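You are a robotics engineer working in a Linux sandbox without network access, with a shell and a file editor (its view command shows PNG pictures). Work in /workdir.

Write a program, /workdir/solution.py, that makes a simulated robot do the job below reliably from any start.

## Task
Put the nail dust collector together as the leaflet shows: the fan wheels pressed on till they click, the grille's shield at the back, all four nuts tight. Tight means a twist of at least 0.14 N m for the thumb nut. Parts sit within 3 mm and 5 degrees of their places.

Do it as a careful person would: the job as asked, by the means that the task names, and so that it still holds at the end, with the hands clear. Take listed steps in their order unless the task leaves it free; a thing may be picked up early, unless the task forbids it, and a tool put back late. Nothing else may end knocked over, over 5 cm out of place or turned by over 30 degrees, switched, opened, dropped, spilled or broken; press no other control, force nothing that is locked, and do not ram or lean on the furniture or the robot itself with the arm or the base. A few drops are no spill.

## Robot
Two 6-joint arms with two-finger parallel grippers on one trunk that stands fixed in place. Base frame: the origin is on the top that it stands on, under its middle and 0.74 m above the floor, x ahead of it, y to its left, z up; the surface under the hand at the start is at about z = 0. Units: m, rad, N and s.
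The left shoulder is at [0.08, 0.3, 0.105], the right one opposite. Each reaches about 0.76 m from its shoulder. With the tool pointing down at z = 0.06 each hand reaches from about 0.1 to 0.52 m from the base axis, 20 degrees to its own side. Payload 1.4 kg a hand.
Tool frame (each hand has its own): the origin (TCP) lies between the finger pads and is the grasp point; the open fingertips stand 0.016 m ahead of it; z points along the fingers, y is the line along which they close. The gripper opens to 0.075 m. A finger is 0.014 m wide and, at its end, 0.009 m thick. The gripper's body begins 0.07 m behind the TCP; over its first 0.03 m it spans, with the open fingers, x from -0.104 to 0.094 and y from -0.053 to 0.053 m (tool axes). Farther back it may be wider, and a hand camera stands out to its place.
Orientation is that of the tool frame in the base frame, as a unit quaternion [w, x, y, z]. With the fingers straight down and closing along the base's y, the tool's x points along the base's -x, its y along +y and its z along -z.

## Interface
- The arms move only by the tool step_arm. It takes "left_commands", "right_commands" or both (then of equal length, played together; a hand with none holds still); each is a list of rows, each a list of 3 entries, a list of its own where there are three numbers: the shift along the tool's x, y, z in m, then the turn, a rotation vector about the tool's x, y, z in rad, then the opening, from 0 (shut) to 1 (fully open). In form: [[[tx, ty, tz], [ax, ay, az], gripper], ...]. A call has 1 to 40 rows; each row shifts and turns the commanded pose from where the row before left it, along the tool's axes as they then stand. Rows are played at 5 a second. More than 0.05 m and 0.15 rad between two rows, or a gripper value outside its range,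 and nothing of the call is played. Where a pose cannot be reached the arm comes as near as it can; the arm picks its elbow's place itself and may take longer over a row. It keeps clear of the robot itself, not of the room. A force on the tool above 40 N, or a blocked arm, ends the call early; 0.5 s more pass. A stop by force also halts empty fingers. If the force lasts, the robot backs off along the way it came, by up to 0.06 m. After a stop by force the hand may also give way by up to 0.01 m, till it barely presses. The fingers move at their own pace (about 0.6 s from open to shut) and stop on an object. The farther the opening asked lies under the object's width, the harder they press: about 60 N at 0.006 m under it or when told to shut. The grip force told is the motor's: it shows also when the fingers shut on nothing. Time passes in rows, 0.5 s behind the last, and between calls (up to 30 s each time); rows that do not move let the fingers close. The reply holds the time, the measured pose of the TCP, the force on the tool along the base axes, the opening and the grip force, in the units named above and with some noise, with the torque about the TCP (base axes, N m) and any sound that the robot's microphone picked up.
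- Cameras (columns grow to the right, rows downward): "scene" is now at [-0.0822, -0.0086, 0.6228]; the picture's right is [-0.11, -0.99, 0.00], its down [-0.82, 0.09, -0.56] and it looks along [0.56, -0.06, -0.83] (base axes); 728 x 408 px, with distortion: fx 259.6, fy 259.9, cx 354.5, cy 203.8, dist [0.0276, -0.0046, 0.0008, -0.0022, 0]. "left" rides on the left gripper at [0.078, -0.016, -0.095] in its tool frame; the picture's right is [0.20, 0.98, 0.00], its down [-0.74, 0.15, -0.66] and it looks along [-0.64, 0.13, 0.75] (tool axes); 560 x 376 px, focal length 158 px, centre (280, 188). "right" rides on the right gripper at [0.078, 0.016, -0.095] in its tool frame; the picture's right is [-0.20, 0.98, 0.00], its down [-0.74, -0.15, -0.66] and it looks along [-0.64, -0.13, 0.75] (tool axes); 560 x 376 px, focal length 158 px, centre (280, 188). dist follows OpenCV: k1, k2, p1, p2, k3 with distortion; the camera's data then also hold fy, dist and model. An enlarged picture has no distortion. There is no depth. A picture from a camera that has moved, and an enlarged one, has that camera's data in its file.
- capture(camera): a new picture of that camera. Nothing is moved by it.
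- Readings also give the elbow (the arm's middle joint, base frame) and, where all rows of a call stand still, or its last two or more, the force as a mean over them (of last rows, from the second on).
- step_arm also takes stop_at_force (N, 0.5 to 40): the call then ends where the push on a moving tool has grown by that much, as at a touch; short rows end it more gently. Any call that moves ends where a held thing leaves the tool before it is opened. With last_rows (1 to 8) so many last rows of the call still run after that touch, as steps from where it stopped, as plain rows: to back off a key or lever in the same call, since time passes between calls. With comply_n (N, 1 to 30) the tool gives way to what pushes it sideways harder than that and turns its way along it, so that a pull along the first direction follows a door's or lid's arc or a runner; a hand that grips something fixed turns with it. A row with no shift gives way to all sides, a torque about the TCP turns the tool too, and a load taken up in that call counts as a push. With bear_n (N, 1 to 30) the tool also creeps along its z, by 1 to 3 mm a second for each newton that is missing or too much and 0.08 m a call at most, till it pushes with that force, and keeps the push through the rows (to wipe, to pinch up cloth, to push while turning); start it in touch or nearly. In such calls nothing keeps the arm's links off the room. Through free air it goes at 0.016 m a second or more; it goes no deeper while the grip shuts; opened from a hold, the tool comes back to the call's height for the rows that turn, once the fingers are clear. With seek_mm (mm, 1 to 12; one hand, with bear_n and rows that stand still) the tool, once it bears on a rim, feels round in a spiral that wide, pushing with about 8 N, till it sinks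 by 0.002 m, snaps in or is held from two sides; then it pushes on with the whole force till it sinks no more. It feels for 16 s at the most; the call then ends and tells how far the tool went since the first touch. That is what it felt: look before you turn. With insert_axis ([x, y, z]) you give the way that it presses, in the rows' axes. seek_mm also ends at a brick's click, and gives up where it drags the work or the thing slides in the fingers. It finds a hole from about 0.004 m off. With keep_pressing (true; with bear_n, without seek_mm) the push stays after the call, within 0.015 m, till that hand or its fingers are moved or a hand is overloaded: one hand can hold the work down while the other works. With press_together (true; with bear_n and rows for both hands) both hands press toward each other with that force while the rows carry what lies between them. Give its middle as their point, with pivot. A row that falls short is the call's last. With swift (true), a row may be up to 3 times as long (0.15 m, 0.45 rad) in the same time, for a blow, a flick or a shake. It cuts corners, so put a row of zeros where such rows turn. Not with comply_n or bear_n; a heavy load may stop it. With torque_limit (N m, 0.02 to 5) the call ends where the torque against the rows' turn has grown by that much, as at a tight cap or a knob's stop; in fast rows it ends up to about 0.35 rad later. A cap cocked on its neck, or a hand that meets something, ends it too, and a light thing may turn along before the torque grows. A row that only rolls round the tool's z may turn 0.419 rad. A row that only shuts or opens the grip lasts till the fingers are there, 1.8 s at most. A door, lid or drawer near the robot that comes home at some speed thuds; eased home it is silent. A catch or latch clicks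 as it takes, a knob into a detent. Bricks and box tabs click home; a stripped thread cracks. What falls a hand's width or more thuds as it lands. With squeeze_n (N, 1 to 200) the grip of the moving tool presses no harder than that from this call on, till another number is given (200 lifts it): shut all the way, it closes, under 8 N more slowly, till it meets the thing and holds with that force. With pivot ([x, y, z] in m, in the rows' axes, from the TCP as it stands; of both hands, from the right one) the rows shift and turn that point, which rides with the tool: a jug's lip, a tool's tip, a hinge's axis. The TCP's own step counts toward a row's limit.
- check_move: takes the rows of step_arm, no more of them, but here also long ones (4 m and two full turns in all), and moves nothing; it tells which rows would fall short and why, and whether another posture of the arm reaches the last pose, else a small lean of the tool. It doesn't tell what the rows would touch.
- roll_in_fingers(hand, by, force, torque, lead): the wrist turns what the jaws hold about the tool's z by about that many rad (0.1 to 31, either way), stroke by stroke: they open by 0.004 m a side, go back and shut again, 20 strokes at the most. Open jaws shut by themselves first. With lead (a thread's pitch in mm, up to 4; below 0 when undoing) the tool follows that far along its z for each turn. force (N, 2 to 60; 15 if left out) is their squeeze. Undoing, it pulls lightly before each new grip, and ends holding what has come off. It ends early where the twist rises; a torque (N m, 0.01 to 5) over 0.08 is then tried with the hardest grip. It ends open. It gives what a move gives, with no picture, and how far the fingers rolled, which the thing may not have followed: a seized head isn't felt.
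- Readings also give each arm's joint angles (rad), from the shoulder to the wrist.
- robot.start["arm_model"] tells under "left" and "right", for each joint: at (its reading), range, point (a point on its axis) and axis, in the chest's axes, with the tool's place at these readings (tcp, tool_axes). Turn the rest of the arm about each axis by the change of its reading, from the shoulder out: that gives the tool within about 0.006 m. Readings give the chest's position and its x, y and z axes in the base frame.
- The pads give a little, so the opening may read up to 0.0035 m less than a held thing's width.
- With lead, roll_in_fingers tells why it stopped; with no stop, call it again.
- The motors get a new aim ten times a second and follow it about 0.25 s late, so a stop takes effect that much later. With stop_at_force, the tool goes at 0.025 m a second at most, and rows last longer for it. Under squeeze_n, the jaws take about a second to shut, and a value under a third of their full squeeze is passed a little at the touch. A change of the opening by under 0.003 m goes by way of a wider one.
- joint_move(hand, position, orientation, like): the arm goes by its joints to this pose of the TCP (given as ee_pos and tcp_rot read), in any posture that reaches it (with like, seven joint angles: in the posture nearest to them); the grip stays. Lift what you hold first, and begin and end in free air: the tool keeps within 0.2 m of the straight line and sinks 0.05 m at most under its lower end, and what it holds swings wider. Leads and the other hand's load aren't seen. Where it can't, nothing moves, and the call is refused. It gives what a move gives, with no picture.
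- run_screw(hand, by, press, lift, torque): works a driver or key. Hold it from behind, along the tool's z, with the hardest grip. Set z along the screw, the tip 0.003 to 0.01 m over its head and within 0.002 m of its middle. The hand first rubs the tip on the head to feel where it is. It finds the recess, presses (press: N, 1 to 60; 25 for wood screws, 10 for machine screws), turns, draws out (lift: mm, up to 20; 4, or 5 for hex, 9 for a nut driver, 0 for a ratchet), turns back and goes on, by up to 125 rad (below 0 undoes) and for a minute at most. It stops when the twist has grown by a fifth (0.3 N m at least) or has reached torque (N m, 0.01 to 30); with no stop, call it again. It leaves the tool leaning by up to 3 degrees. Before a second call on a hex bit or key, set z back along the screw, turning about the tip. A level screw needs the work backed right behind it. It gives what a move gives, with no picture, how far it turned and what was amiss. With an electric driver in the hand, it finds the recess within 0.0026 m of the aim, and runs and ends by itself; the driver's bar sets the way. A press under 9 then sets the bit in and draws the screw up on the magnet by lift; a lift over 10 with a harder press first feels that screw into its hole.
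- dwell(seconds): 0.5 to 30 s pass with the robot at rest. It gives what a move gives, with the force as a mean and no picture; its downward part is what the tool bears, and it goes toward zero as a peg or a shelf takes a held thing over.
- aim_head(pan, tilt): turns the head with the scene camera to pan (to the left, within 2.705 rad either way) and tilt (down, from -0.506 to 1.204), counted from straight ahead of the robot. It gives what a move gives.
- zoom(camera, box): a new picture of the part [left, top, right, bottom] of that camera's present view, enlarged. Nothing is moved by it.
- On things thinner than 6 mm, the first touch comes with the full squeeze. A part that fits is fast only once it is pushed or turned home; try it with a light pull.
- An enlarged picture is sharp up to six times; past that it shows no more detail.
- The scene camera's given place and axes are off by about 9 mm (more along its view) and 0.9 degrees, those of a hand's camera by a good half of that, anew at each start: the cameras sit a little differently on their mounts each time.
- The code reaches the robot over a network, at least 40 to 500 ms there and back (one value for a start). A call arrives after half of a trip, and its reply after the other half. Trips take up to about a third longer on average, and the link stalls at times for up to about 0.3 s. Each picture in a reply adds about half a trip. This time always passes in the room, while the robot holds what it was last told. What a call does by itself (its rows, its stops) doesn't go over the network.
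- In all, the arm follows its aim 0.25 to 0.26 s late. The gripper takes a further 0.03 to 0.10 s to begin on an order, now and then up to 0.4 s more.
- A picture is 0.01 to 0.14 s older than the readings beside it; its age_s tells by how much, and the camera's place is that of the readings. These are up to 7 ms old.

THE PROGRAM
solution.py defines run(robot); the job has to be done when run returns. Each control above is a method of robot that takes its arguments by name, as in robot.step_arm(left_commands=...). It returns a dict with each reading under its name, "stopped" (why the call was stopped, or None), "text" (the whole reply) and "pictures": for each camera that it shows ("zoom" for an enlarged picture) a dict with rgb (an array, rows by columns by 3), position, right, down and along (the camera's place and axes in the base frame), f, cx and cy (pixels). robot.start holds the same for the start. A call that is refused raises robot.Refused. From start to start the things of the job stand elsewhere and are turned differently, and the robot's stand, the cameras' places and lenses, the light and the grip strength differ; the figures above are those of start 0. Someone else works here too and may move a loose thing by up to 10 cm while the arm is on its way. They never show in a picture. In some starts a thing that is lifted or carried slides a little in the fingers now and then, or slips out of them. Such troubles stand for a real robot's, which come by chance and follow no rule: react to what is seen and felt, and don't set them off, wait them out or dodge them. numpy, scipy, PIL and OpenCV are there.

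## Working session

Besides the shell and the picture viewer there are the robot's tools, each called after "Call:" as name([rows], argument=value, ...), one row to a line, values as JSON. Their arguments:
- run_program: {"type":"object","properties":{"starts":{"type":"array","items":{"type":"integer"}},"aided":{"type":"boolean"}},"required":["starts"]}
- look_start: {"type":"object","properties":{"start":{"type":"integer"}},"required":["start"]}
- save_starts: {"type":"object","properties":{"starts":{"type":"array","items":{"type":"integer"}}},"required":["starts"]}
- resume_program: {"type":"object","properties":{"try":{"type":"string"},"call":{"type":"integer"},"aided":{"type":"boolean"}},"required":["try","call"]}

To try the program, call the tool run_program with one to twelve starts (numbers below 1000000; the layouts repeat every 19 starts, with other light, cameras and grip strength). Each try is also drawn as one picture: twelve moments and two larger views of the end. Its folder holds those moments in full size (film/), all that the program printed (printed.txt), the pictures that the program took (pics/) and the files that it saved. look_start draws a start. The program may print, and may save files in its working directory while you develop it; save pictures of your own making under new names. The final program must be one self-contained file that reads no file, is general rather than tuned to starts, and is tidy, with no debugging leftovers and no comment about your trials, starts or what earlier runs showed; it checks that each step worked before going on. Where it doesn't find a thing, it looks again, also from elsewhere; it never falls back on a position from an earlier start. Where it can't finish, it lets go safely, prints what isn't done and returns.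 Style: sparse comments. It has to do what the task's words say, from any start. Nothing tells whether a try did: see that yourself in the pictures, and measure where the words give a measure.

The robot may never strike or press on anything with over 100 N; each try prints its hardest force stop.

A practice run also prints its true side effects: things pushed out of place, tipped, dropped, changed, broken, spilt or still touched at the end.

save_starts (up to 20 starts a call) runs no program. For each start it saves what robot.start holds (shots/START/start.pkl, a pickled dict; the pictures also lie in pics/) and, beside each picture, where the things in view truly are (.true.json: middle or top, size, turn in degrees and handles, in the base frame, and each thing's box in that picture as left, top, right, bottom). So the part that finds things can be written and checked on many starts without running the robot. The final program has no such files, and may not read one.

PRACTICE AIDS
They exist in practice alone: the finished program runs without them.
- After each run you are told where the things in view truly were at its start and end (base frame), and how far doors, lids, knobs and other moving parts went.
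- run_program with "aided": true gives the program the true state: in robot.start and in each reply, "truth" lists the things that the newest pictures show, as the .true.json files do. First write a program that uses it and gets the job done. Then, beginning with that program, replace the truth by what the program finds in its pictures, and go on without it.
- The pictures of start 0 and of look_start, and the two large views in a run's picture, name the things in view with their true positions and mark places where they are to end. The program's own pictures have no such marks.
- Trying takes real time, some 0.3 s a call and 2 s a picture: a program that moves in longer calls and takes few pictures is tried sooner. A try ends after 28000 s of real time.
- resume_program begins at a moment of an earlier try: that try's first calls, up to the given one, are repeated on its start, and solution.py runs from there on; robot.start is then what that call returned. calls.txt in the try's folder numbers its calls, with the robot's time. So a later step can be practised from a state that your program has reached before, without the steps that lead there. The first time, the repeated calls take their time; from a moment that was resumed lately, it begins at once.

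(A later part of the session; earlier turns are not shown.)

```bash
cd /workdir; ls; ls src dev; wc -l src/*.py; cat src/s1_geom.py src/s2_shapes.py
```

```text
dev
pics
runs
shots
solution.py
src
start0
view
dev:
ba.py
ba2.py
base.py
common.py
e1.py
e2.py
e3.py
e4.py
e5.py
e6.py
e7.py
k0.py
kin.py
lay.py
lib.py
log.py
shapes.py
t.py
t2.py
t3.py
t4.py
vis.py
vt.py
x1.py

src:
s1_geom.py
s2_shapes.py
s3_view.py
s4_arm.py
s5_world.py
s6_calib.py
s7_spot.py
s8_plan.py
  161 src/s1_geom.py
  104 src/s2_shapes.py
  119 src/s3_view.py
  120 src/s4_arm.py
   81 src/s5_world.py
   81 src/s6_calib.py
   81 src/s7_spot.py
  191 src/s8_plan.py
  938 total
"""Assembles the nail dust collector with the right arm."""
from functools import cached_property

import cv2
import numpy as np

MM = 1e-3
DEG = np.pi / 180
UP = np.array([0, 0, 1.])


# ---------------------------------------------------------------- geometry

def unit(v):
    v = np.asarray(v, float)
    return v / np.maximum(np.linalg.norm(v, axis=-1, keepdims=True), 1e-12)


def skew(v):
    return np.array([[0, -v[2], v[1]], [v[2], 0, -v[0]], [-v[1], v[0], 0]])


def rot(v):
    return cv2.Rodrigues(np.asarray(v, float))[0]


def rotvec(R):
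    v = np.array([R[2, 1] - R[1, 2], R[0, 2] - R[2, 0], R[1, 0] - R[0, 1]]) / 2
    sine, cosine = np.linalg.norm(v), (np.trace(R) - 1) / 2
    return v * np.arctan2(sine, cosine) / max(sine, 1e-12) if cosine > -.9 else cv2.Rodrigues(R)[0].ravel()


def pose(p=(0, 0, 0), R=None):
    T = np.eye(4)
    T[:3, 3] = p
    if R is not None:
        T[:3, :3] = R
    return T


def flat(x, y, yaw=0., z=0.):
    return pose([x, y, z], rot([0, 0, yaw]))


def inv(T):
    return pose(-T[:3, :3].T @ T[:3, 3], T[:3, :3].T)


def move(T, P):
    return np.asarray(P, float) @ T[:3, :3].T + T[:3, 3]


def twist(x):
    return pose(x[:3], rot(x[3:6]))


def untwist(T):
    return np.r_[T[:3, 3], rotvec(T[:3, :3])]


def adjoint(T):
    R = T[:3, :3]
    return np.block([[R, skew(T[:3, 3]) @ R], [np.zeros((3, 3)), R]])


def raised(T, height):
    return pose(height * UP) @ T


def yaw_of(T):
    return np.arctan2(T[1, 0] - T[0, 1], T[0, 0] + T[1, 1])


def lean_of(T):
    return np.arccos(np.clip(T[2, 2], -1, 1))


def levelled(T, z=0.):
    return flat(T[0, 3], T[1, 3], yaw_of(T), z)


def wrap(angle, period=2 * np.pi):
    return (angle + period / 2) % period - period / 2


def apart(A, B):
    return np.linalg.norm(A[:2, 3] - B[:2, 3])


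# ---------------------------------------------------------------- kinematics of the right arm

FOOT = np.array([.06, -.3])
JOINT_POINTS = np.array([[.06, -.3, .064], [.08, -.3, .105], [.08, -.3, .369],
                         [.325, -.3, .429], [.3989, -.3, .429], [.4343, -.3, .429]])
JOINT_AXES = np.array([[0, 0, 1.], [0, 1, 0], [0, 1, 0], [0, 1, 0], [0, 0, -1], [1, 0, 0]])
Q_ZERO = np.array([0, 0, 1, 0, 1, 0]) * np.pi / 2
Q_LOW = np.array([-1.2, -1.45, .45, -1.46, .4, -1.96])
Q_HIGH = np.array([2.2, 1.95, 2.95, 1.46, 2.74, 1.96])
TOOL_ZERO = pose([.5653, -.3, .385], [[0, 0, 1], [0, 1, 0], [-1, 0, 0]])
SHOULDER = np.eye(6)[1]


def chain(q):
    """Tool pose, and a point on each joint's axis with its direction."""
    R, t = np.eye(3), np.zeros(3)
    points, axes = [], []
    for p, a, angle in zip(JOINT_POINTS, JOINT_AXES, q - Q_ZERO):
        points.append(R @ p + t)
        axes.append(R @ a)
        R = R @ rot(a * angle)
        t = points[-1] - R @ p
    return pose(t, R) @ TOOL_ZERO, np.array(points), np.array(axes)


def fk(q):
    return chain(q)[0]


def ik(T, slack=0.):
    wrist = move(T, [-.044, 0, -.1664])
    q1 = np.arctan2(*(wrist[:2] - FOOT)[::-1])
    R = rot([0, 0, -q1]) @ T[:3, :3] @ TOOL_ZERO[:3, :3].T
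    pitch = np.arctan2(-R[2, 0], R[0, 0])
    r = np.hypot(*(wrist[:2] - FOOT)) - .02 - .0739 * np.cos(pitch)
    z = wrist[2] - .105 + .0739 * np.sin(pitch)
    upper, fore = .264, np.hypot(.245, .06)
    cosine = (r * r + z * z - upper * upper - fore * fore) / (2 * upper * fore)
    if abs(cosine) > 1:
        return None
    bend = np.arccos(cosine)
    q2 = np.arctan2(r, z) - np.arctan2(fore * np.sin(bend), upper + fore * cosine)
    q3 = bend + np.arctan2(.06, .245)
    q = np.array([q1, q2, q3, pitch - q2 - q3 + np.pi / 2,
                  np.arccos(np.clip(R[1, 0], -1, 1)), np.arctan2(-R[1, 2], R[1, 1])])
    return q if np.all(q > Q_LOW - slack) and np.all(q < Q_HIGH + slack) else None


def polar(reach, bearing):
    return FOOT + reach * np.array([np.cos(bearing), np.sin(bearing)])


def reach_of(T):
    return np.linalg.norm(T[:2, 3] - FOOT)


def bearing_of(T):
    return np.arctan2(*(T[:2, 3] - FOOT)[::-1])


def hand_points(gap):
    """Points on the surface of the fingers, the gripper's body and its camera, in the tool frame."""
    points = []
    for s in (0, 5, 11, 18, 26, 35, 45, 56, 68, 80):
        back, front = np.interp(s, [0, 55, 80], [7, 59, 100]), 7 + s * .08
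        for x in np.linspace(-back, front, int((back + front) / 11) + 2):
            thick = np.interp(x, [-back - 1, -back / 3], [7, np.interp(s, [18, 64], [9, 24])])
            points += [(x, side * (gap / MM / 2 + y), 16 - s) for side in (-1, 1) for y in (0, thick)]
    points += [(x, y, z) for x in (-104, -75, -45, -15, 16) for y in (-53, -26, 0, 26, 53) for z in (-70, -100)]
    points += [(x, y, z) for x in (45, 70, 96) for y in (-3, 37) for z in (-84, -120)]
    points += [(x - 44, y, z) for x, y in ((38, 0), (0, 38), (-38, 0), (0, -38)) for z in (-135, -175)]
    return np.array(points) * MM


# ---------------------------------------------------------------- shapes of the parts

class Shape:
    """Upright boxes (x, y, width, depth, top) and discs (x, y, diameter, top) in mm; later ones override earlier."""

    def __init__(self, *prisms):
        self.prisms = [np.array(p, float) * MM for p in prisms]
        self.top = max(p[-1] for p in self.prisms)
        self.half = np.max([np.abs(p[:2]) + (p[2:4] if len(p) == 5 else p[2]) / 2 for p in self.prisms], 0)
        self.round = len(self.prisms[0]) == 4

    def height(self, xy):
        h = np.zeros(xy.shape[:-1])
        for p in self.prisms:
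            dx, dy = np.abs(xy[..., 0] - p[0]), np.abs(xy[..., 1] - p[1])
            h[np.hypot(dx, dy) < p[2] / 2 if len(p) == 4 else (dx < p[2] / 2) & (dy < p[3] / 2)] = p[-1]
        return h

    @cached_property
    def grid(self):
        gx, gy = (np.arange(-h - MM, h + MM, MM / 2) for h in self.half)
        return self.height(np.stack(np.meshgrid(gx, gy, indexing='ij'), -1))

    @cached_property
    def sole(self):
        gx, gy = (np.linspace(-h, h, int(h / .008) + 3) for h in self.half)
        xy = np.stack(np.meshgrid(gx, gy), -1).reshape(-1, 2)
        if self.round:
            xy = unit(xy) * np.abs(xy).max(1, keepdims=True)
        return np.c_[xy, np.zeros(len(xy))]

    @staticmethod
    def upright_edge(xy, low, high):
        z = np.linspace(low, high, max(0, int((high - low) / MM)) + 2)[2:-2]
        return np.c_[np.tile(xy, (len(z), 1)), z, np.tile([0, 0, 1, 1], (len(z), 1))]

    @cached_property
    def edges(self):
        """Rows of point, direction and the height of the wall that stands on the edge (1 where none does)."""
        edges = []
        for p in self.prisms:
            if len(p) == 4:
                a = np.linspace(0, 2 * np.pi, max(24, int(2 * np.pi * p[2] / MM)), endpoint=False)
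                out = np.c_[np.cos(a), np.sin(a)]
                xy = p[:2] + out * p[2] / 2
            else:
                xy, out = [], []
                for n in np.array([[1., 0], [0, 1], [-1, 0], [0, -1]]):
                    t = n[::-1] * [-1, 1]
                    s = np.linspace(-1, 1, int(abs(t @ p[2:4]) / MM) + 2)[1:-1, None]
                    xy.append(p[:2] + (n + s * t) * p[2:4] / 2)
                    out.append(np.tile(n, (len(s), 1)))
                    corner = p[:2] + (n + t) * p[2:4] / 2
                    h = np.sort(self.height(corner + np.array([[1, 1], [1, -1], [-1, 1], [-1, -1]]) * .2 * MM))
                    edges.append(self.upright_edge(corner, *(h[2:] if h[3] - h[2] > h[1] - h[0] else h[:2])))
                xy, out = np.vstack(xy), np.vstack(out)
            inner, outer = self.height(xy - out * .2 * MM), self.height(xy + out * .2 * MM)
            wall = np.abs(inner - outer)
            ok = (wall > .1 * MM) & (inner == p[-1])
            along = np.c_[-out[:, 1], out[:, 0], 0 * wall]
            edges.append(np.c_[xy, np.maximum(inner, outer), along, np.ones(len(xy))][ok])
            edges.append(np.c_[xy, np.minimum(inner, outer), along, wall][ok])
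        return np.vstack(edges)

    def outline(self, eye):
        edges = [self.edges]
        for p in self.prisms:
            d = eye[:2] - p[:2]
            if len(p) == 4 and np.hypot(*d) > p[2]:
                for a in np.arctan2(d[1], d[0]) + np.array([1, -1]) * np.arccos(p[2] / 2 / np.hypot(*d)):
                    n = np.array([np.cos(a), np.sin(a)])
                    heights = self.height(p[:2] + n * (p[2] / 2 + np.array([[.2], [-.2]]) * MM))
                    edges.append(self.upright_edge(p[:2] + n * p[2] / 2, *heights))
        return np.vstack(edges)

    def hides(self, P, eye, skip=1.2 * MM):
        ray = unit(eye - P) + 1e-9
        a, b = (np.r_[-self.half, 0] - P) / ray, (np.r_[self.half, self.top] - P) / ray
        near, far = np.maximum(np.minimum(a, b).max(1), skip), np.maximum(a, b).min(1)
        hit = np.flatnonzero(far > near)
        s = near[hit, None] + (far - near)[hit, None] * np.linspace(0, 1, 40) ** 1.5
        X = P[hit, None] + ray[hit, None] * s[..., None]
        i = np.clip(np.rint((X[..., :2] + self.half + MM) / (MM / 2)).astype(int), 0, np.array(self.grid.shape) - 1)
        hidden = np.zeros(len(P), bool)
        hidden[hit] = (self.grid[i[..., 0], i[..., 1]] > np.maximum(X[..., 2], 0) + .4 * MM).any(1)
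        return hidden


WELLS = [(-43.4, 29.5), (43.4, 29.5)]
STUDS = [(x, 29.5 + y) for x in (-98, 98) for y in (-36, 36)]
SHAPES = {
    'case': Shape((0, -53.1, 220, 58.6, 42), (0, 29.3, 220, 106.2, 64.8), (0, 29.5, 171.5, 85.7, 41.4),
                  *[(x, y, d, z) for x, y in WELLS for d, z in ((78, 5.5), (43.1, 16.4), (36.1, 7.7))],
                  *[(x, y, 4.6, 78.5) for x, y in STUDS], (-60, -57, 8, 46.4), (60, -57, 8, 46.4)),
    'motor': Shape((0, 0, 31.8, 18.6), (0, 0, 26.7, 19.7), (0, 0, 10, 19.9), (0, 0, 4.8, 27.5)),
    'wheel': Shape((0, 0, 73, 6.4), (0, 0, 70.1, 6.2), (0, 0, 23.3, 16)),
    'guard': Shape((0, 0, 169.6, 83.7, 2.8), (0, 0, 5.2, 83.7, 22)),
    'filter': Shape((0, 0, 78.4, 83.2, 8.8), (0, 0, 74.3, 78.4, 8.6), (0, 0, 6.2, 40.3, 20.3)),
    'grille': Shape((0, 0, 220, 106, 3), (0, 51.4, 90.4, 3.2, 28), *[(x, y - 29.5, 7, 0) for x, y in STUDS]),
    'nut': Shape((0, 0, 21.4, 14.8), (0, 0, 19.6, 16.4)),
    'rest': Shape((0, 0, 194, 47, 11), (0, 0, 186, 42, 31)),
}
```

```bash
cd /workdir; cat src/s3_view.py src/s4_arm.py
```

```text
# ---------------------------------------------------------------- pictures and edge fitting

class View:
    def __init__(self, picture):
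        rgb = np.asarray(picture['rgb'])
        self.f, self.centre = picture['f'], np.array([picture['cx'], picture['cy']]) - .5
        if picture.get('dist') is not None:
            ideal = np.array([[self.f, 0, self.centre[0]], [0, self.f, self.centre[1]], [0, 0, 1]])
            real = ideal.copy()
            real[1, 1] = picture['fy']
            rgb = cv2.undistort(rgb, real, np.asarray(picture['dist'], float), None, ideal)
        self.rgb = rgb
        self.size = np.array(rgb.shape[1::-1])
        self.log = np.log(cv2.GaussianBlur(rgb.astype(np.float32), (0, 0), .7) + 40)
        U, _, V = np.linalg.svd(np.c_[picture['right'], picture['down'], picture['along']])
        self.T = pose(picture['position'], U @ V)
        self.mask = np.zeros(rgb.shape[:2], np.uint8)

    def project(self, X):
        return X[..., :2] / np.maximum(X[..., 2:], 1e-3) * self.f + self.centre

    def shows(self, u, border=3):
        i = np.rint(np.clip(u, 0, self.size - 1)).astype(int)
        return ((u > border) & (u < self.size - 1 - border)).all(-1) & (self.mask[i[..., 1], i[..., 0]] == 0)

    def cover(self, X):
        hull = cv2.convexHull(np.clip(self.project(X), -2e4, 2e4).astype(np.int32))
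        cv2.fillConvexPoly(self.mask, hull, 1)

    @staticmethod
    def sample(image, u):
        u = u.astype(np.float32)
        return cv2.remap(image, u[..., 0], u[..., 1], cv2.INTER_LINEAR, borderMode=cv2.BORDER_REPLICATE)

    def visible(self, shape, T, others=(), gap=3.):
        """Edge points in sight of a shape at T (camera frame), with their pixels and normals."""
        eye = inv(T)[:3, 3]
        E = shape.outline(eye)
        X = move(T, E[:, :3])
        u = self.project(X)
        along = self.project(X + E[:, 3:6] @ T[:3, :3].T * MM) - u
        normal = unit(along)[:, ::-1] * [-1, 1]
        wall = self.project(X + np.outer(np.minimum(E[:, 6], .02), T[:3, 2])) - u
        ok = (X[:, 2] > .03) & self.shows(u) & ((E[:, 6] == 1) | (np.abs((wall * normal).sum(1)) > 4))
        walk = np.cumsum(np.minimum(np.linalg.norm(np.diff(u, axis=0, prepend=u[:1]), axis=1) / gap, 1))
        ok &= np.diff(np.floor(walk), prepend=0) > 0
        ok[ok] = ~shape.hides(E[ok, :3], eye)
        for other, place in others:
            ok[ok] = ~other.hides(move(inv(place), X[ok]), inv(place)[:3, 3])
        return E[ok, :3], u[ok], normal[ok]

    def edges(self, u, normal, reach):
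        """Offsets and strengths of the three strongest edges along each normal."""
        s = np.arange(-reach - 1, reach + 1.01, .5)
        line = u[:, None] + normal[:, None] * s[:, None]
        along = (normal[:, ::-1] * [-1, 1])[:, None]
        profile = sum(self.sample(self.log, line + along * k) for k in (-1.2, 0, 1.2)) / 3
        slope = np.linalg.norm(profile[:, 2:] - profile[:, :-2], axis=2)
        a, b, c = slope[:, :-2], slope[:, 1:-1], slope[:, 2:]
        peak = np.where((b > a) & (b >= c) & (b > .012) & self.shows(line[:, 2:-2], 1), b, 0)
        offset = s[2:-2] + .25 * (a - c) / np.minimum(a - 2 * b + c, -1e-9)
        best = np.argsort(-peak, 1)[:, :3]
        return np.take_along_axis(offset, best, 1), np.take_along_axis(peak, best, 1)

    def fit(self, shape, T, spread, reaches=(8, 4, 2.5), others=()):
        """Refines T on the picture's edges; spread is its uncertainty in the shape's own axes.

        Returns the pose, the share of the edges that were found and the information gained.
        """
        guess, prior = T, np.diag(np.asarray(spread, float) ** -2)
        for reach in reaches:
            P, u, normal = self.visible(shape, T, others)
            if len(P) < 12:
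                return guess, 0., 0 * prior
            offset, strength = self.edges(u, normal, reach)
            merit = np.minimum(strength / .08, 1) * np.sqrt(strength / np.maximum(strength[:, :1], 1e-9))
            rows = np.arange(len(P))
            for scale in np.geomspace(reach / 1.5, max(reach / 4, .6), 5):
                X = move(T, P)
                miss = ((self.project(X) - u) * normal).sum(1)[:, None] - offset
                vote = merit / (1 + (miss / scale) ** 2) ** 2
                miss, vote = miss[rows, vote.argmax(1)], vote.max(1)
                push = np.c_[normal, -(normal * X[:, :2] / X[:, 2:]).sum(1)] * self.f / X[:, 2:] @ T[:3, :3]
                J = np.c_[push, np.cross(P, push)]
                weighted = J.T * vote / (2 * scale) ** 2
                information = weighted @ J
                T = T @ twist(-np.linalg.solve(information + prior, weighted @ miss + prior @ untwist(inv(guess) @ T)))
        return T, np.mean((np.abs(miss) < 1) & (vote > .05)), information

    @cached_property
    def tints(self):
        r, g, b = np.moveaxis(np.log(cv2.GaussianBlur(self.rgb.astype(np.float32), (0, 0), .6) + 6), 2, 0)
        return np.dstack([r - g, g - b, (r + g + b) / 3])

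    @cached_property
    def gradient(self):
        smooth = cv2.GaussianBlur(self.log, (0, 0), 1.2)
        gx, gy = (cv2.Sobel(smooth, cv2.CV_32F, *k) / 8 for k in ((1, 0), (0, 1)))
        return np.dstack([(gx * gx).sum(2), 2 * (gx * gy).sum(2), (gy * gy).sum(2)])

    def search(self, shape, T, span, others=(), count=3):
        """The poses that match best when the outline is shifted by up to span pixels."""
        P, _, normal = self.visible(shape, T, others, gap=7)
        if len(P) < 8:
            return [T]
        X = move(T, P)
        u = self.project(X)
        pan, tilt = (self.project(X @ rot(a / self.f).T) - u for a in np.eye(3)[:2])
        s = np.arange(-span, span + .1, 1.5)
        weights = np.c_[normal[:, 0] ** 2, normal[:, 0] * normal[:, 1], normal[:, 1] ** 2].astype(np.float32)
        score = np.zeros((len(s), len(s)), np.float32)
        for i, a in enumerate(s):
            G = self.sample(self.gradient, u + a * pan + s[:, None, None] * tilt)
            across = np.maximum((G * weights).sum(2), 0)
            score[i] = (np.minimum(np.sqrt(across) / .03, 1) * (across / (G[..., 0] + G[..., 2] + 1e-4)) ** 2).mean(1)
        peaks = sorted(np.argwhere(score == cv2.dilate(score, np.ones((3, 3)))), key=lambda p: -score[tuple(p)])
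        return [pose(R=rot(np.array([s[i], s[j], 0]) / self.f)) @ T for i, j in peaks[:count]]


# ---------------------------------------------------------------- the arm

OPEN = .075
CAMERA = pose([.07785, .01628, -.09543], rot(rotvec(np.array(
    [[-.20294, -.73871, -.64275], [.97919, -.1531, -.13321], [0, -.65641, .75441]]))))
RUN_UP = np.array([.015, -.04, -.035, .035, .03, .03])


class Trouble(Exception):
    pass


class Arm:
    """Joint angles are true ones (reading plus calibrated error), apart from aim, which the motors are given."""

    def __init__(self, robot):
        self.robot = robot
        self.offset, self.mount, self.flex = np.zeros(6), CAMERA, .4 * DEG
        self.lag = np.array([4, -10, -6, 7, 7, 8]) * 1e-3
        self.opening = OPEN
        self.read(robot.start)
        self.aim = self.reading.copy()

    def read(self, reply):
        self.reply = reply
        self.gap = reply['right_finger_gap']
        q = np.delete(reply['right_joint angles'], 2)
        T, points, axes = chain(q)
        # The position is given more finely than the angles.
        J = np.cross(axes, T[:3, 3] - points).T
        self.reading = q + J.T @ np.linalg.solve(J @ J.T + .06 * np.eye(3), reply['right_ee_pos'] - T[:3, 3])
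        return reply

    def error(self, q):
        return self.offset + np.eye(6)[3] * self.flex * np.cos(q[1:4].sum() - np.pi / 2) * np.sin(q[4])

    @property
    def q(self):
        return self.reading + self.error(self.reading)

    @property
    def tool(self):
        return fk(self.q)

    @property
    def target(self):
        return self.aim + self.error(self.aim)

    def play(self, aims, **options):
        """One row for each aim; returns why the motion was stopped, if it was."""
        for first in range(0, len(aims), 40):
            batch = aims[first:first + 40]
            poses = [fk(q) for q in [self.aim, *batch]]
            steps = [untwist(inv(a) @ b) for a, b in zip(poses, poses[1:])]
            rows = [[s[:3].tolist(), s[3:].tolist(), float(np.clip(self.opening / OPEN, 0, 1))] for s in steps]
            self.read(self.robot.step_arm(right_commands=rows, **options))
            self.aim = batch[-1].copy()
            if self.reply['stopped']:
                self.aim = self.reading.copy()
                return self.reply['stopped']

    def follow(self, path, pace=.03, **options):
        """Goes through the postures with about pace metres a row."""
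        knots = np.array([self.aim] + [q - self.error(q) for q in path])
        fine = np.vstack([knots[:1]] + [np.linspace(a, b, int(np.abs(b - a).max() / .1) + 2)[1:]
                                        for a, b in zip(knots, knots[1:])])
        poses = [fk(q) for q in fine]
        steps = np.array([untwist(inv(a) @ b) for a, b in zip(poses, poses[1:])])
        cost = np.max([np.linalg.norm(steps[:, :3], axis=1) / pace,
                       np.linalg.norm(steps[:, 3:], axis=1) / min(.135, 8 * pace),
                       np.abs(np.diff(fine, axis=0)).max(1) / .2], 0)
        time = np.r_[0, np.cumsum(cost + 1e-6)]
        at = np.linspace(0, time[-1], int(time[-1]) + 2)[1:]
        return self.play(np.array([np.interp(at, time, column) for column in fine.T]).T, **options)

    def grip(self, opening, **options):
        self.opening = opening
        return self.play([self.aim], **options)

    def settle(self, goal, points=((0, 0, 0),), tolerance=.7 * MM, tries=8):
        """Friction stops each joint short of its aim, so it always runs up from the same side and is corrected."""
        want = move(fk(goal), points)
        for attempt in range(tries):
            aim = goal - self.error(goal) - self.lag
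            if np.abs(aim + RUN_UP - self.aim).max() > .07:
                self.follow([goal + RUN_UP], .015)
            self.play([aim + RUN_UP * k for k in (.5, 1, 1, 2 / 3, 1 / 3, 0)])
            self.lag = np.clip(self.lag + (self.q - goal) * (.6 if attempt else .9), -.06, .06)
            miss = np.abs((move(self.tool, points) - want) * [1, 1, .5]).max()
            if miss < tolerance * (1 + attempt / 8):
                break
        return miss

    def look(self, points=None, margin=.015):
        """A hand camera picture, enlarged to take in the given points."""
        camera = self.tool @ self.mount
        box = None
        if points is not None:
            whole = View(self.robot.start['pictures']['right'])
            X = move(inv(camera), points)
            u = whole.project(X)
            rim = (margin * whole.f / np.maximum(X[:, 2:], .03))
            low, high = np.maximum((u - rim).min(0), 0), np.minimum((u + rim).max(0), whole.size)
            half = whole.size / 2 * np.clip(((high - low) / whole.size).max(), 1 / 4.5, 1)
            middle = np.clip((low + high) / 2, half, whole.size - half)
            if half[0] < .42 * whole.size[0]:
                box = np.r_[middle - half, middle + half].tolist()
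        if box:
            view = View(self.robot.zoom(camera='right', box=box)['pictures']['zoom'])
        else:
            view = View(self.robot.capture(camera='right')['pictures']['right'])
        view.T = camera
        for side in (-1, 1):
            finger = [(x, side * (self.gap / MM / 2 + y), z)
                      for z, xs, ys in ((18, (-9, 9), (-2, 5)), (-20, (-45, 14), (-2, 10)), (-66, (-70, 17), (-2, 27)))
                      for x in xs for y in ys]
            view.cover(move(inv(self.mount), np.array(finger) * MM))
        return view
```

```bash
cd /workdir; cat src/s5_world.py src/s6_calib.py src/s7_spot.py
```

```text
# ---------------------------------------------------------------- the things on the table

class Thing:
    def __init__(self, kind, T):
        self.kind, self.shape, self.T = kind, SHAPES[kind], T
        self.seat = None

    def corners(self, T=None):
        x, y = self.shape.half
        box = [(a, b, c) for a in (-x, x) for b in (-y, y) for c in (0, self.shape.top)]
        return move(self.T if T is None else T, box)


class Relief:
    """Heights over the table, spread sideways by a margin."""
    CELL, LOW, SIZE = .002, np.array([-.3, -1.]), np.array([640, 760])

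    def __init__(self, things, fixed=None, margin=0.):
        self.map = np.zeros(self.SIZE, np.float32) if fixed is None else fixed.copy()
        for thing in things:
            corners = thing.corners()
            (i, j), (k, m) = self.cell(corners.min(0)), self.cell(corners.max(0)) + 2
            xy = self.LOW + self.CELL * np.stack(np.mgrid[i:k, j:m], -1)
            h = thing.shape.height(move(inv(levelled(thing.T)), np.dstack([xy, 0 * xy[..., 0]]))[..., :2])
            patch = self.map[i:k, j:m]
            patch[:] = np.maximum(patch, np.where(h > 0, h + thing.T[2, 3], 0)[:patch.shape[0], :patch.shape[1]])
        size = 2 * int(round(margin / self.CELL)) + 1
        self.map = cv2.dilate(self.map, cv2.getStructuringElement(cv2.MORPH_ELLIPSE, (size, size)))

    @classmethod
    def cell(cls, P):
        return np.clip(np.rint((P[..., :2] - cls.LOW) / cls.CELL).astype(int), 0, cls.SIZE - 1)

    def at(self, P):
        i = self.cell(P)
        return self.map[i[..., 0], i[..., 1]]

    def clearance(self, P):
        return (P[..., 2] - self.at(P)).min(-1)


def robot_relief():
    """The arm's own foot, the camera's pole and the idle hand."""
    heights = np.zeros(Relief.SIZE, np.float32)
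    for xy, radius, height in (((.06, -.33), .04, .012), ((.06, -.27), .04, .012), ((.06, -.235), .035, .012),
                               (FOOT, .05, .12), ((0, 0), .037, .7)):
        cv2.circle(heights, Relief.cell(np.array(xy))[::-1].tolist(), int(radius / Relief.CELL), height, -1)
    heights[:Relief.cell(np.array([.52, 0]))[0], Relief.cell(np.array([0, .23]))[1]:] = .7
    return heights


def arm_points(q, hand):
    T, joints, axes = chain(q)
    links = np.vstack([np.linspace(joints[2], joints[3], 6), joints[4:]])
    return np.vstack([move(T, hand), *[links + axes[1] * side - .035 * UP for side in (-.04, 0, .04)]]), joints[1], axes[1]


def plan_travel(start, goal, hand, relief, room=.018):
    """The straight way between two postures, with the shoulder raised wherever something is in the way."""
    length = max(np.linalg.norm(fk(start)[:3, 3] - fk(goal)[:3, 3]) / .015, np.abs(goal - start).max() / .08)
    line = np.linspace(start, goal, int(length) + 2)
    lifts = np.arange(0, 1.1, .025)
    need = []
    for q in line:
        P, pivot, axis = arm_points(q, hand)
        turns = np.array([rot(-axis * lift).T for lift in lifts])
        free = relief.clearance((P - pivot) @ turns + pivot) > room
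        if not free.any():
            return None
        need.append(lifts[free.argmax()])
    # The shoulder's angle follows the hull of its limits, so the arm rises once and comes down once.
    limit = line[:, 1] - np.array(need)
    limit = np.minimum(limit, np.minimum(np.r_[limit[1:], limit[-1]], np.r_[limit[0], limit[:-1]]) + .01)
    hull = [0]
    while hull[-1] < len(line) - 1:
        i = hull[-1]
        hull.append(i + 1 + int(np.argmin((limit[i + 1:] - limit[i]) / np.arange(1, len(line) - i))))
    line[:, 1] = np.maximum(np.interp(np.arange(len(line)), hull, limit[hull]), Q_LOW[1])
    return line


# ---------------------------------------------------------------- calibration on the case

DOWN = np.diag([-1., 1, -1])


def locate(view, shape, T, spread, span, others=(), enough=.7):
    """Searches span pixels round T (camera frame); returns the best pose, its quality and its information."""
    spread = np.asarray(spread, float)
    guesses = [T]
    if spread[5] * shape.half.max() * view.f / T[2, 3] > 2.5 and not shape.round:
        guesses = [T @ twist([0, 0, z * spread[2], 0, 0, a * spread[5]]) for z in (0, -.7, .7) for a in (0, -.8, .8)]
    best = T, 0., np.zeros((6, 6))
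    for guess in guesses:
        for start in view.search(shape, guess, span, others):
            result = view.fit(shape, start, spread, (8, 5, 3, 2.5), others)
            if result[1] > best[1]:
                best = result
        if best[1] > enough:
            break
    return best


class Calibration:
    """Joint offsets (6), camera mount (6) and wrist flex (1), from views of the case standing on the table."""
    SPREAD = np.r_[[1.3 * DEG] * 6, [4 * MM] * 3, [.7 * DEG] * 3, .2 * DEG]

    def __init__(self, arm):
        self.arm = arm
        self.x = np.zeros(13)
        self.stands, self.sights = [], []

    def new_stand(self, T):
        self.stands.append(T)
        self.solve()

    def slopes(self, q, stand):
        tool, points, axes = chain(q)
        seen = inv(tool @ self.arm.mount) @ self.stands[stand]
        J = np.zeros((6, 13 + 3 * len(self.stands)))
        J[:, :6] = -adjoint(inv(self.stands[stand])) @ np.c_[np.cross(points, axes), axes].T
        J[:, 6:12] = -adjoint(inv(seen))
        J[:, 12] = J[:, 3] * np.cos(q[1:4].sum() - np.pi / 2) * np.sin(q[4])
        J[[0, 1, 5], 13 + 3 * stand + np.arange(3)] = 1
        noise = J[:, :6] @ J[:, :6].T * (.08 * DEG) ** 2 + np.diag(np.repeat([.3 * MM, .12 * DEG], 3) ** 2)
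        return seen, J, noise

    def solve(self):
        arm = self.arm
        prior = np.r_[self.SPREAD, [.025, .025, .06] * len(self.stands)] ** -2
        for _ in range(4):
            H, b = np.diag(prior), prior * np.r_[self.x, np.zeros(3 * len(self.stands))]
            for reading, stand, T, covariance in self.sights:
                seen, J, noise = self.slopes(reading + arm.error(reading), stand)
                miss, weight = untwist(inv(T) @ seen), np.linalg.inv(noise + covariance)
                weight /= 1 + miss @ weight @ miss / 40 * (len(self.sights) > 2)
                H, b = H + J.T @ weight @ J, b + J.T @ weight @ miss
            step = -np.linalg.solve(H, b)
            self.x += step[:13]
            self.stands = [T @ flat(*d) for T, d in zip(self.stands, step[13:].reshape(-1, 3))]
            arm.offset, arm.mount, arm.flex = self.x[:6].copy(), CAMERA @ twist(self.x[6:12]), .4 * DEG + self.x[12]
        self.covariance = np.linalg.inv(H)

    def expect(self, q):
        seen, J, noise = self.slopes(q, len(self.stands) - 1)
        return seen, np.sqrt(np.diag(J @ self.covariance @ J.T + noise))

    def gain(self, q):
        _, J, noise = self.slopes(q, len(self.stands) - 1)
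        return np.linalg.slogdet(np.eye(6) + np.linalg.solve(noise, J @ self.covariance @ J.T))[1]

    def add(self, view):
        seen, spread = self.expect(self.arm.q)
        span = np.clip(2.5 * spread[:2].max() * view.f / seen[2, 3], 5, 45)
        T, quality, information = locate(view, SHAPES['case'], seen, spread * 1.5 + np.repeat([MM, .3 * DEG], 3), span)
        if quality > .6:
            covariance = np.linalg.inv(information + np.eye(6))
            self.sights.append((self.arm.reading, len(self.stands) - 1, T, covariance))
            self.solve()
        return quality


# ---------------------------------------------------------------- spotting parts by colour and silhouette

SKINS = dict(SHAPES, filter=Shape(*[(x, 0, 3, 84, 8.8) for x in (-38, 38)], *[(0, y, 79, 3, 8.8) for y in (-40.5, 40.5)],
                                  (0, 0, 6.2, 40.3, 20.3)))


def ramp(x, low, high):
    return np.clip((x - low) / (high - low), 0, 1)


def evidence(kind, warm, yellow, dark):
    """How much each pixel looks like the part, from log(R/G), log(G/B) and its darkness against the table."""
    gold = ramp(yellow - warm, .22, .45) * ramp(warm, 0, .1)
    black = ramp(dark, .25, .75) * ramp(-yellow, -.3, -.12) * ramp(warm, -.35, -.2)
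    return {
        'case': lambda: ramp(-yellow - warm, -.3, -.18) * ramp(-dark, -.9, -.5) * ramp(warm, -.25, -.15),
        'motor': lambda: np.maximum(gold, black),
        'gold': lambda: gold,
        'wheel': lambda: ramp(-warm - yellow, .1, .5) * ramp(-yellow, .05, .25),
        'guard': lambda: ramp(dark, .15, .6) * ramp(-yellow, -.35, -.15) * ramp(warm, -.35, -.2),
        'filter': lambda: ramp(-warm, .05, .3) * ramp(yellow, -.3, -.1),
        'grille': lambda: ramp(warm - .35 * yellow, .15, .28) * ramp(yellow, -.08, .04),
        'nut': lambda: black,
        'rest': lambda: np.maximum(ramp(warm - yellow, .15, .35) * ramp(-yellow, -.1, 0), .6 * black),
    }[kind]().astype(np.float32)


def silhouette(shape, T, eye, level):
    """Each prism's outline as the eye casts it on the plane at the given level."""
    circle = np.linspace(0, 2 * np.pi, 20, endpoint=False)
    for p in shape.prisms:
        ring = (np.c_[np.cos(circle), np.sin(circle)] * p[2] if len(p) == 4
                else np.array([[1, 1], [1, -1], [-1, -1], [-1, 1]]) * p[2:4]) / 2 + p[:2]
        P = move(T, np.vstack([np.c_[ring, np.full(len(ring), z)] for z in (0, p[-1])]))
        yield eye[:2] + (P[:, :2] - eye[:2]) * (eye[2] - level) / (eye[2] - P[:, 2:])


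def spot(view, kind, centre, radius, floor=0., count=6):
    """Likely places of an upright part within radius of centre, as (score, pose), the best first."""
    shape, eye = SKINS[kind], view.T[:3, 3]
    size = shape.half.max()
    cell = .0015 if size < .05 else .003
    level = floor + shape.prisms[0][-1] * .6
    pad = int((np.hypot(*shape.half) + shape.top + .012) / cell)
    half = int(radius / cell) + pad
    xy = np.asarray(centre) + cell * np.stack(np.mgrid[-half:half + 1, -half:half + 1], -1)
    X = move(inv(view.T), np.dstack([xy, np.full(xy.shape[:2], level)]))
    u = view.project(X)
    known = view.shows(u, 0) & (X[..., 2] > .02)
    if known.sum() < 50:
        return []
    warm, yellow, light = np.moveaxis(view.sample(view.tints, u), 2, 0)
    dark = np.percentile(light[known], 60) - light
    E = evidence(kind, warm, yellow, dark)
    if kind in ('guard', 'grille', 'wheel'):
        E = cv2.morphologyEx(E * known, cv2.MORPH_CLOSE, np.ones((7, 7) if kind == 'wheel' else (3, 3)))
    E = ((E - .5) * known).astype(np.float32)
    yaws = [0] if shape.round else np.arange(0, 2 * np.pi if kind == 'grille' else np.pi, 5 * DEG)
    scores = []
    for yaw in yaws:
        inside = np.zeros((2 * pad + 1,) * 2, np.uint8)
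        for outline in silhouette(shape, flat(*centre, yaw, floor), eye, level):
            corners = ((outline - centre) / cell + pad)[:, ::-1] * 16
            cv2.fillConvexPoly(inside, cv2.convexHull(corners.astype(np.int32)), 1, shift=4)
        around = cv2.dilate(inside, cv2.getStructuringElement(cv2.MORPH_ELLIPSE, (9, 9))) - inside
        template = inside / inside.sum() - around / around.sum()
        scores.append(cv2.matchTemplate(E, template.astype(np.float32), cv2.TM_CCORR))
    best, turn = np.max(scores, 0), np.argmax(scores, 0)
    xy = xy[pad:-pad, pad:-pad]
    best[np.linalg.norm(xy - centre, axis=2) > radius] = 0
    if kind in ('motor', 'nut'):
        gold = cv2.blur(evidence('gold', warm, yellow, dark) * known, (19, 19))[pad:-pad, pad:-pad]
        best *= ramp(gold, .01, .08) if kind == 'motor' else ramp(-gold, -.15, -.05)
    found = []
    while len(found) < count and best.max() > .2:
        i = np.unravel_index(best.argmax(), best.shape)
        found.append((float(best[i]), flat(*xy[i], yaws[turn[i]], floor)))
        best[np.linalg.norm(xy - xy[i], axis=2) < 1.6 * shape.half.min()] = 0
    return found
```

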